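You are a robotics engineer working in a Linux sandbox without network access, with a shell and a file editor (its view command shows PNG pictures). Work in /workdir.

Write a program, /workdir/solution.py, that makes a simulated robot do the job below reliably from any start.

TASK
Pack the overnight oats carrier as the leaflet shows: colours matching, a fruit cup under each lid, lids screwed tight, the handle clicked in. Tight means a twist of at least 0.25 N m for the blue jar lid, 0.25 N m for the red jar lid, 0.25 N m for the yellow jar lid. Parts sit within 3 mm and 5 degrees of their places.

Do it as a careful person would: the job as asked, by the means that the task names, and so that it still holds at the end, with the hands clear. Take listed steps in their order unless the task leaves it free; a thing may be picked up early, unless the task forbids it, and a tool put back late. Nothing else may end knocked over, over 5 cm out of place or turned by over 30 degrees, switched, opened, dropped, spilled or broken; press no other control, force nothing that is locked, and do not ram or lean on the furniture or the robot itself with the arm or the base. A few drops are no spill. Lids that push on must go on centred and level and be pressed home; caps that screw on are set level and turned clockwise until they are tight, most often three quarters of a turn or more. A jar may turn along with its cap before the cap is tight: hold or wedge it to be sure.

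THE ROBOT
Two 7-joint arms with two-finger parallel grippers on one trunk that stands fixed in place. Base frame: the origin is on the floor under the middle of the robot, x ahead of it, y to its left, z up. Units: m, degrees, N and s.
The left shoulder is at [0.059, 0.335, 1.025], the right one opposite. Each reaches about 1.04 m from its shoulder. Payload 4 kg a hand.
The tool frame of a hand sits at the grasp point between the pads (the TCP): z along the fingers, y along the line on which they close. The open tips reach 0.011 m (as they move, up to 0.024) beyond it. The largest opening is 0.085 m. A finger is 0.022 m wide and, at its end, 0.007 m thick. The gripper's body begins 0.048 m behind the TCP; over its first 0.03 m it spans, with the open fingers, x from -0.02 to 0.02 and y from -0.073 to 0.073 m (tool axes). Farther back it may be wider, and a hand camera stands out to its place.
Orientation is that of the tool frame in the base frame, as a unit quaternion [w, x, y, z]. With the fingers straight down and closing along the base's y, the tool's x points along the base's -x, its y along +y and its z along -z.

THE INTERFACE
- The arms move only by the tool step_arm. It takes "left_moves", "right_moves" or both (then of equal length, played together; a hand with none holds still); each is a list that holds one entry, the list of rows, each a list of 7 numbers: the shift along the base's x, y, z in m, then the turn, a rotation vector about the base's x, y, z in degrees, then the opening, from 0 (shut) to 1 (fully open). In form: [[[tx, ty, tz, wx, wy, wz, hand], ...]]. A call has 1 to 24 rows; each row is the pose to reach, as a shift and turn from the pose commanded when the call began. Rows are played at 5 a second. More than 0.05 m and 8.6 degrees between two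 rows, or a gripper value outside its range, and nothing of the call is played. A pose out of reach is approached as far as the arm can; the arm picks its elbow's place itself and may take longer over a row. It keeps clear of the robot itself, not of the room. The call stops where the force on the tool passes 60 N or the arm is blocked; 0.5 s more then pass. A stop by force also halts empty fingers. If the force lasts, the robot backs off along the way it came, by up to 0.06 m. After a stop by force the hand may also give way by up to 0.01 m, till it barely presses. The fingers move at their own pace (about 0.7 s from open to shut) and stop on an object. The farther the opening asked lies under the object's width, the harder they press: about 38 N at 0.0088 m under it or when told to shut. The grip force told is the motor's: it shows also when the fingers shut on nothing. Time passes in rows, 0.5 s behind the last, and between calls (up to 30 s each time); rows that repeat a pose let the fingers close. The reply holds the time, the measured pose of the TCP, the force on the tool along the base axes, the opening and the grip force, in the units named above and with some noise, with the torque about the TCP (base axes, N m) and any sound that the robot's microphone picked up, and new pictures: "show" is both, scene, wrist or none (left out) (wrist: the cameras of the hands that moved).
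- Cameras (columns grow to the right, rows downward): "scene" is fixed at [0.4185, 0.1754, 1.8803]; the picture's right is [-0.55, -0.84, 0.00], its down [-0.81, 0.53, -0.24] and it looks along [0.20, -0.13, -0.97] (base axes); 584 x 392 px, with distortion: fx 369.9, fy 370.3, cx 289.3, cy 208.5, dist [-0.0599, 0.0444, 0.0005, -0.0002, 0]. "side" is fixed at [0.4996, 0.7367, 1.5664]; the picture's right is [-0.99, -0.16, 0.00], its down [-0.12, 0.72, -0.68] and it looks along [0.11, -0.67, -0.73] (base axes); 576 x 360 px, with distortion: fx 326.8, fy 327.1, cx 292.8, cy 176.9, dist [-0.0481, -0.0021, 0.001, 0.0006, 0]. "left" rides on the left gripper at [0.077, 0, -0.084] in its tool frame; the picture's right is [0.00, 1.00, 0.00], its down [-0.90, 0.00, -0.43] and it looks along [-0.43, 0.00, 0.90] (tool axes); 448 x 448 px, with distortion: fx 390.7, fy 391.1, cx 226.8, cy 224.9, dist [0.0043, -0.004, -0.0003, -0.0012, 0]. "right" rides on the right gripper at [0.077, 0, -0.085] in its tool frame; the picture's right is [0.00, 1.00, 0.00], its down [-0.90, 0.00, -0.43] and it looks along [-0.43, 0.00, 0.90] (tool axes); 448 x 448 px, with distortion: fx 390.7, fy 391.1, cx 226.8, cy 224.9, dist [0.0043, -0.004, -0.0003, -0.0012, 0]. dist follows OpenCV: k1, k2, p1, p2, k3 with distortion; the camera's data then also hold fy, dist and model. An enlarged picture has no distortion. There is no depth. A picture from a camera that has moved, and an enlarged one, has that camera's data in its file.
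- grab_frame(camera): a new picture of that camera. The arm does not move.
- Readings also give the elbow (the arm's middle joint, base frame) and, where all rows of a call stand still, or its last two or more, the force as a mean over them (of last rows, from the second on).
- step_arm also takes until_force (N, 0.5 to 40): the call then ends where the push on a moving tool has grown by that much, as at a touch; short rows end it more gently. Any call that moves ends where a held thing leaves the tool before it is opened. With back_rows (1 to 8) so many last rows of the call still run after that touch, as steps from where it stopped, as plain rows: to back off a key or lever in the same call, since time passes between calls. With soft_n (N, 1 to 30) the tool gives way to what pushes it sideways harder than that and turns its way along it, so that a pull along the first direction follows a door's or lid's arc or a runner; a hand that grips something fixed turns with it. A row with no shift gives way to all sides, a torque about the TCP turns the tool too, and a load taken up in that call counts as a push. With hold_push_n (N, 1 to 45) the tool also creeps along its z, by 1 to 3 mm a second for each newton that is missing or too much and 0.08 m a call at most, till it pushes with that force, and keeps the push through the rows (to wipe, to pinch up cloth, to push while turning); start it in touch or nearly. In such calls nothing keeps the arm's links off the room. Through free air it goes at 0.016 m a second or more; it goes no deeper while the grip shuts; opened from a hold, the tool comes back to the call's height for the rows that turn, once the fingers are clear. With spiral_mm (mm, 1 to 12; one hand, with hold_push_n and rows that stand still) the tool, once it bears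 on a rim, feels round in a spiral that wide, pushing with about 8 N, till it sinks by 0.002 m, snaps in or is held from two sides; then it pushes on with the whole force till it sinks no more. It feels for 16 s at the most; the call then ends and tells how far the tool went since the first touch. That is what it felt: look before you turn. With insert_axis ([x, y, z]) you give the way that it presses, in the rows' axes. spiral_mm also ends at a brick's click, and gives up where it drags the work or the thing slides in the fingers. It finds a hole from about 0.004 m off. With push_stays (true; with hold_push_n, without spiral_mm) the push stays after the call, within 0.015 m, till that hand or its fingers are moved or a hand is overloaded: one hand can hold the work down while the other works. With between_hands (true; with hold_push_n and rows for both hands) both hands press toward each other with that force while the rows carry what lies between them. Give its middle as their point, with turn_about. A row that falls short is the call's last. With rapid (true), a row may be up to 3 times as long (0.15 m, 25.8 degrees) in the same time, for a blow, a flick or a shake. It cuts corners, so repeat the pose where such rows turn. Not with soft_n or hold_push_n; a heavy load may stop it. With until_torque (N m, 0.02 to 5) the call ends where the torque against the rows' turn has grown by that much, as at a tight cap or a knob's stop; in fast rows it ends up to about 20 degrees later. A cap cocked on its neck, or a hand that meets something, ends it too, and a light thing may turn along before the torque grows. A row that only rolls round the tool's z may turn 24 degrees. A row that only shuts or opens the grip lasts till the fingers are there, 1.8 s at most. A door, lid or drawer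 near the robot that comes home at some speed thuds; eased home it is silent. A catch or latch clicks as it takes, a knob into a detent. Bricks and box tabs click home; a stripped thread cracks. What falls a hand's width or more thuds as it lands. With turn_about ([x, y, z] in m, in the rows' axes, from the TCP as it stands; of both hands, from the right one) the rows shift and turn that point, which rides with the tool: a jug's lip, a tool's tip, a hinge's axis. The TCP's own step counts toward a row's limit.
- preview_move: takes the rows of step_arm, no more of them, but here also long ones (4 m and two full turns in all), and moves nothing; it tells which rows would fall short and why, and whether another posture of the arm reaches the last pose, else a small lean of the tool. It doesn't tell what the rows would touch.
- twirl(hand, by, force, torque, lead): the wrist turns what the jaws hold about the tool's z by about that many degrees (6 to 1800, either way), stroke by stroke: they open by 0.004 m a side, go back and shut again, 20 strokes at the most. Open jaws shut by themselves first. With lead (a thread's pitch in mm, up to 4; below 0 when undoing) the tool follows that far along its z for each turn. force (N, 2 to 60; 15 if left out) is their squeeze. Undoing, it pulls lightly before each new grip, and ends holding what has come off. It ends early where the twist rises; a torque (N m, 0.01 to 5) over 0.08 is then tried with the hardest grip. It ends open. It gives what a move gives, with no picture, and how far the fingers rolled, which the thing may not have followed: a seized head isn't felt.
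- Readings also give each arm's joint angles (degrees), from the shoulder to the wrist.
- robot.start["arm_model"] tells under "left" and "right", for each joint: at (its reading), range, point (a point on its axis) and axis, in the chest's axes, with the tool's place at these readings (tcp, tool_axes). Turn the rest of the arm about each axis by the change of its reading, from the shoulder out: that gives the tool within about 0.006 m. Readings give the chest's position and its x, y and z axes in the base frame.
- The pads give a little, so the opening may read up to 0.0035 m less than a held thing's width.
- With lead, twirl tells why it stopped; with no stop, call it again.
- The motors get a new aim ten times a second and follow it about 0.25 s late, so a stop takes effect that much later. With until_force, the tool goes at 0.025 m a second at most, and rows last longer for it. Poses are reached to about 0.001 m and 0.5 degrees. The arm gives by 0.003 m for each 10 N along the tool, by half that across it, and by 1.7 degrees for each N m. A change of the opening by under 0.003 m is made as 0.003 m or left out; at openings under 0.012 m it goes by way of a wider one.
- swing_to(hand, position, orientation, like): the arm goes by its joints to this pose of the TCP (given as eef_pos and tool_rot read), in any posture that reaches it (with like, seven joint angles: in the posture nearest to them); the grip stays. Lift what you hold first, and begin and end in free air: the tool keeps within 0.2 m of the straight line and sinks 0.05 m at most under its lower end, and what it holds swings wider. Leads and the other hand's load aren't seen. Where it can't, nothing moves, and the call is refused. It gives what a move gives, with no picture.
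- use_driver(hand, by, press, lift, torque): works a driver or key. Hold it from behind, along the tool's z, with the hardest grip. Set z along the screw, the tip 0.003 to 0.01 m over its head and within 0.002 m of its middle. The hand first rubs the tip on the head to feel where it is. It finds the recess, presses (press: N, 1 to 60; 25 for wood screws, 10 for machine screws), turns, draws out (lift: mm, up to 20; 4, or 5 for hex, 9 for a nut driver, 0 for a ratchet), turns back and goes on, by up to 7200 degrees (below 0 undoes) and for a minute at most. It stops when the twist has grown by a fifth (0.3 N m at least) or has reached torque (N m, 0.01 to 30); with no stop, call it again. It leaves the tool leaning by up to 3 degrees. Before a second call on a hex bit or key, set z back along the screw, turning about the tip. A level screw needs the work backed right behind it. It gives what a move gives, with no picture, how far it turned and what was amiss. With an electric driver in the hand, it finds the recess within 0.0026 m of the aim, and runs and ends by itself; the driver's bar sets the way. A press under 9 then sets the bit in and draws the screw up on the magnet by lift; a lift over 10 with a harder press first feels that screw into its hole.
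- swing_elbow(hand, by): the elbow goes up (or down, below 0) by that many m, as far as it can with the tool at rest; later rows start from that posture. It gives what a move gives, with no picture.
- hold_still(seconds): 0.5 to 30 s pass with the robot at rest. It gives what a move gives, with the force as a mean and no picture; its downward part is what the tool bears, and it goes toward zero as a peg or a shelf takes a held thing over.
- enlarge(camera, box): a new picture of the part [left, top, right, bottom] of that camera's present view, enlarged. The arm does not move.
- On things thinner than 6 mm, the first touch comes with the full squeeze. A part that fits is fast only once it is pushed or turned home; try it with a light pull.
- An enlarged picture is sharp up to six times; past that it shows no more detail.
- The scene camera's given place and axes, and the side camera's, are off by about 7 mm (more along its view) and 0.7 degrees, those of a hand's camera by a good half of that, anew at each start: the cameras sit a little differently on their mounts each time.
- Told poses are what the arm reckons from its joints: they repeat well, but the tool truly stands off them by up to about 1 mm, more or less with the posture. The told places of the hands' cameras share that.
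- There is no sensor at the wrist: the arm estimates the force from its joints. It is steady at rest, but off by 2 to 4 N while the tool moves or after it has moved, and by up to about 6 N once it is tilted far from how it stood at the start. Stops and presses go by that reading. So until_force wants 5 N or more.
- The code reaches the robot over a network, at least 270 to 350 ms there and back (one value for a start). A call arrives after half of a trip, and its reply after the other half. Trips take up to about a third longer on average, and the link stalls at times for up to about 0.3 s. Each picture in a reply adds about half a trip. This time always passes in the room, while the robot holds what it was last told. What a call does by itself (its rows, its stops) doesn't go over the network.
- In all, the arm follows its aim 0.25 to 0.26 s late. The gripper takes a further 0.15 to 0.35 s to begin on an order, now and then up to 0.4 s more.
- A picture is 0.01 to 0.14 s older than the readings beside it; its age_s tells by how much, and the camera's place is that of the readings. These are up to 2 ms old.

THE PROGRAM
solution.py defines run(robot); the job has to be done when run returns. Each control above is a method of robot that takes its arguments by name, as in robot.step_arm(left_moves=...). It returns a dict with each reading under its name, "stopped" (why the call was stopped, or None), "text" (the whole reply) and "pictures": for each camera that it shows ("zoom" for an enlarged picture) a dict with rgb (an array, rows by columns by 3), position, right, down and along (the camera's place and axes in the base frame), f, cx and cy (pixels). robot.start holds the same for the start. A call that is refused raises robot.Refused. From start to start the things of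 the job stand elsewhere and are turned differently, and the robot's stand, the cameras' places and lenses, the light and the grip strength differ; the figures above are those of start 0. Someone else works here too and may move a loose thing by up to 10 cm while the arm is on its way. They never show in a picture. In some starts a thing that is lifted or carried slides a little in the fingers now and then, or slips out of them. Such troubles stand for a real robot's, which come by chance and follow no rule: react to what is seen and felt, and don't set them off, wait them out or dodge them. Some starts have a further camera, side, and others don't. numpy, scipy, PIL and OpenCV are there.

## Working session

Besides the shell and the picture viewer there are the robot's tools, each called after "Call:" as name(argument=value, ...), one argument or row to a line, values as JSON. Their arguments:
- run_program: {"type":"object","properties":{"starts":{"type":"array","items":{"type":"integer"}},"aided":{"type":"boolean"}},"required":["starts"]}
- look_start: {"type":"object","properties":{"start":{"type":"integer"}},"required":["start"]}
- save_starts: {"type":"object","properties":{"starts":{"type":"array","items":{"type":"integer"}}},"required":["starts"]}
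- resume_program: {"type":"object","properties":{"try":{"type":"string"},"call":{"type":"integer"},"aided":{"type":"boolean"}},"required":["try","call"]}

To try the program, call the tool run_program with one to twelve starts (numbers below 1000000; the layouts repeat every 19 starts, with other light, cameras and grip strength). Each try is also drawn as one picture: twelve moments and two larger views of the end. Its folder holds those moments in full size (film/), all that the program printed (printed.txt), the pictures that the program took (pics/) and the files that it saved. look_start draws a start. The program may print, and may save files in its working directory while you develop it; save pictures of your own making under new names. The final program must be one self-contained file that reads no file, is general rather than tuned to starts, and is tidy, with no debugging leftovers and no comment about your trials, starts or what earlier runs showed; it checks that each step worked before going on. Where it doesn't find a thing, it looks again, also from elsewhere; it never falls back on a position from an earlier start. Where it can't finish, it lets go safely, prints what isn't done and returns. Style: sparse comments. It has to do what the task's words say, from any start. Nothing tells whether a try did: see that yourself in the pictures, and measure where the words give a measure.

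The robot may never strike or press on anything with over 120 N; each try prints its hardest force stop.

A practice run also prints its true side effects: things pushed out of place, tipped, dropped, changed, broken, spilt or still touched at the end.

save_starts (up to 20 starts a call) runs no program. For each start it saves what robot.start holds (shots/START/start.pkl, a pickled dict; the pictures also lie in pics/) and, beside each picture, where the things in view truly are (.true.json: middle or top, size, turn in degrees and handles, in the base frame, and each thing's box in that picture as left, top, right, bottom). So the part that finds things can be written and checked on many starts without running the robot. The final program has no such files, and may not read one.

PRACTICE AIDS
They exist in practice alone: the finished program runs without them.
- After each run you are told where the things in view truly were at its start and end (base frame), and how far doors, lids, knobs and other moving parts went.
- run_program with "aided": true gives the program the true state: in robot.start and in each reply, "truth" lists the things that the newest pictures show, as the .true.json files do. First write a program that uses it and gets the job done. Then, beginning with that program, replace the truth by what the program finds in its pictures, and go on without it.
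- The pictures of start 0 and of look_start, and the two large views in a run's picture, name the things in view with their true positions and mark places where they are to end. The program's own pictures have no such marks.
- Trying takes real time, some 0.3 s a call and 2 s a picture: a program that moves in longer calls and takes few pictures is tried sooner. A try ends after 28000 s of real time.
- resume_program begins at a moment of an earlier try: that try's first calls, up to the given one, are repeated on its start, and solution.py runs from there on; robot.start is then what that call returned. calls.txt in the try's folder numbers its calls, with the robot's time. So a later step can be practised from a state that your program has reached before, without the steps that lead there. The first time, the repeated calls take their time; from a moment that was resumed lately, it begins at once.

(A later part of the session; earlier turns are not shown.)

View /workdir/v/a.png

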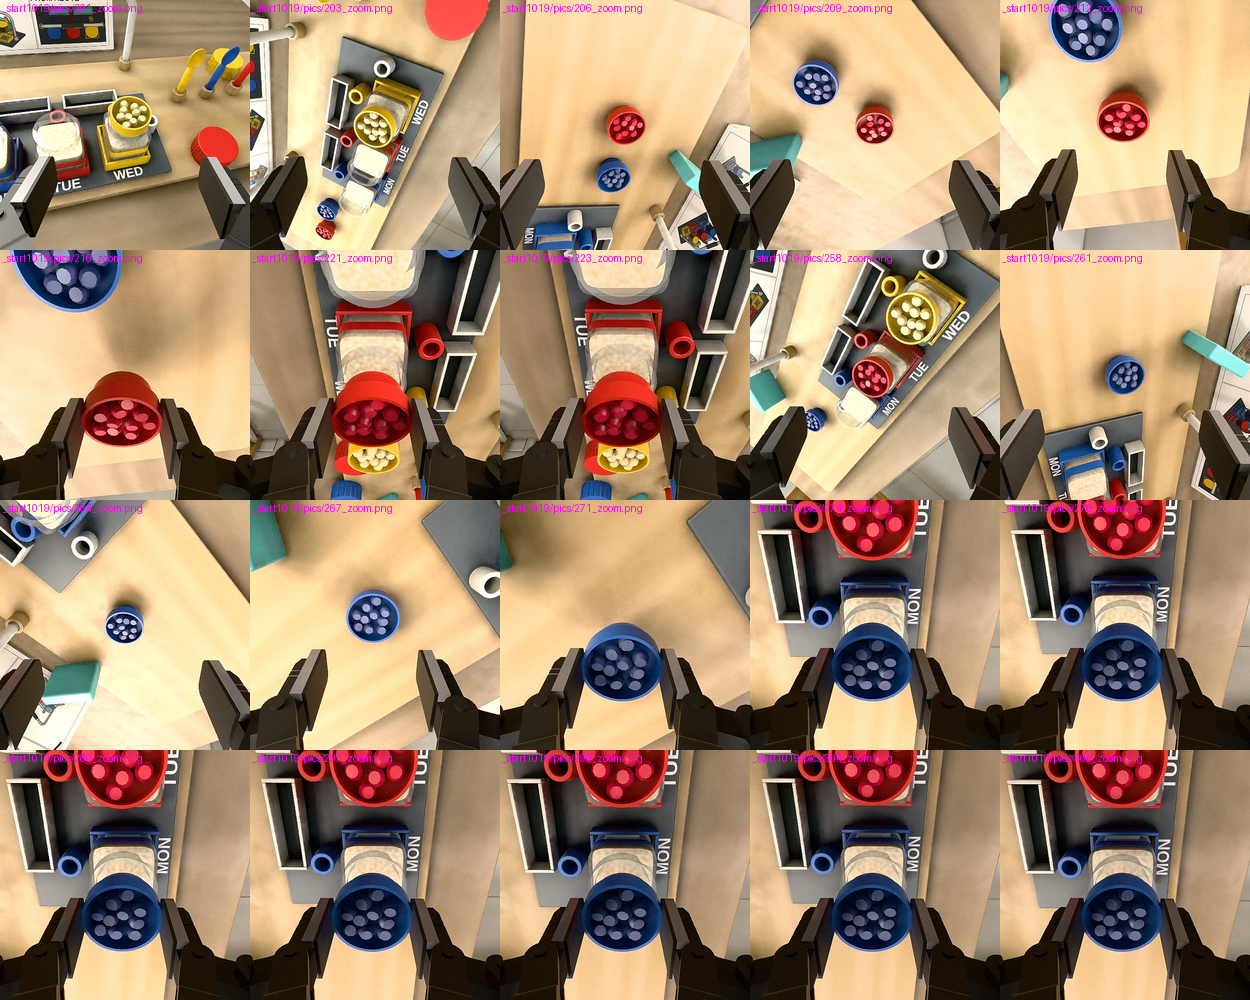

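View /workdir/v/b.png

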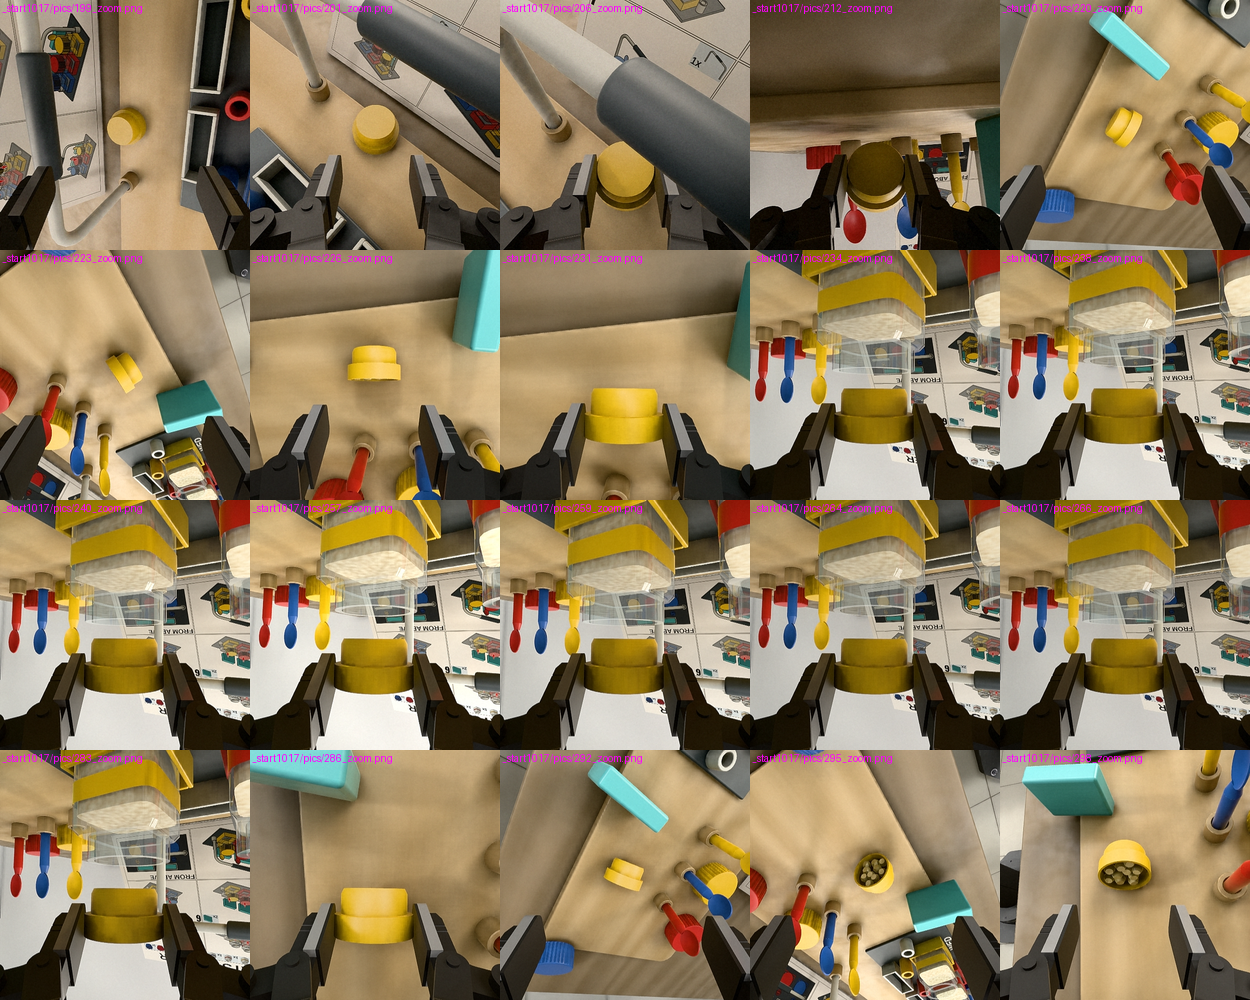

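```bash
cd /workdir && cmp solution.py runs/025_start1024/solution.py && echo same as tested; python3 lint.py; grep -cE "DBG|truth|pickle|open\(" solution.py; tail -14 solution.py
```

```text
same as tested
unread attrs set()
undefined set()
longest 127 []
0
        if arm.engaged:
            self.release(arm)
        self.park(arm)


def run(robot):
    packer = Packer(robot)
    for step in (packer.work, *(functools.partial(packer.withdraw, arm) for arm in packer.arms)):
        try:
            step()
        except Exception as reason:  # Whatever stopped the work, the hands still have to let go.
            print(f'Stopped: {reason}')
    undone = [part.name for part in packer.parts if not part.done]
    print('Not done: ' + ', '.join(undone) if undone else 'The carrier is packed.')
```

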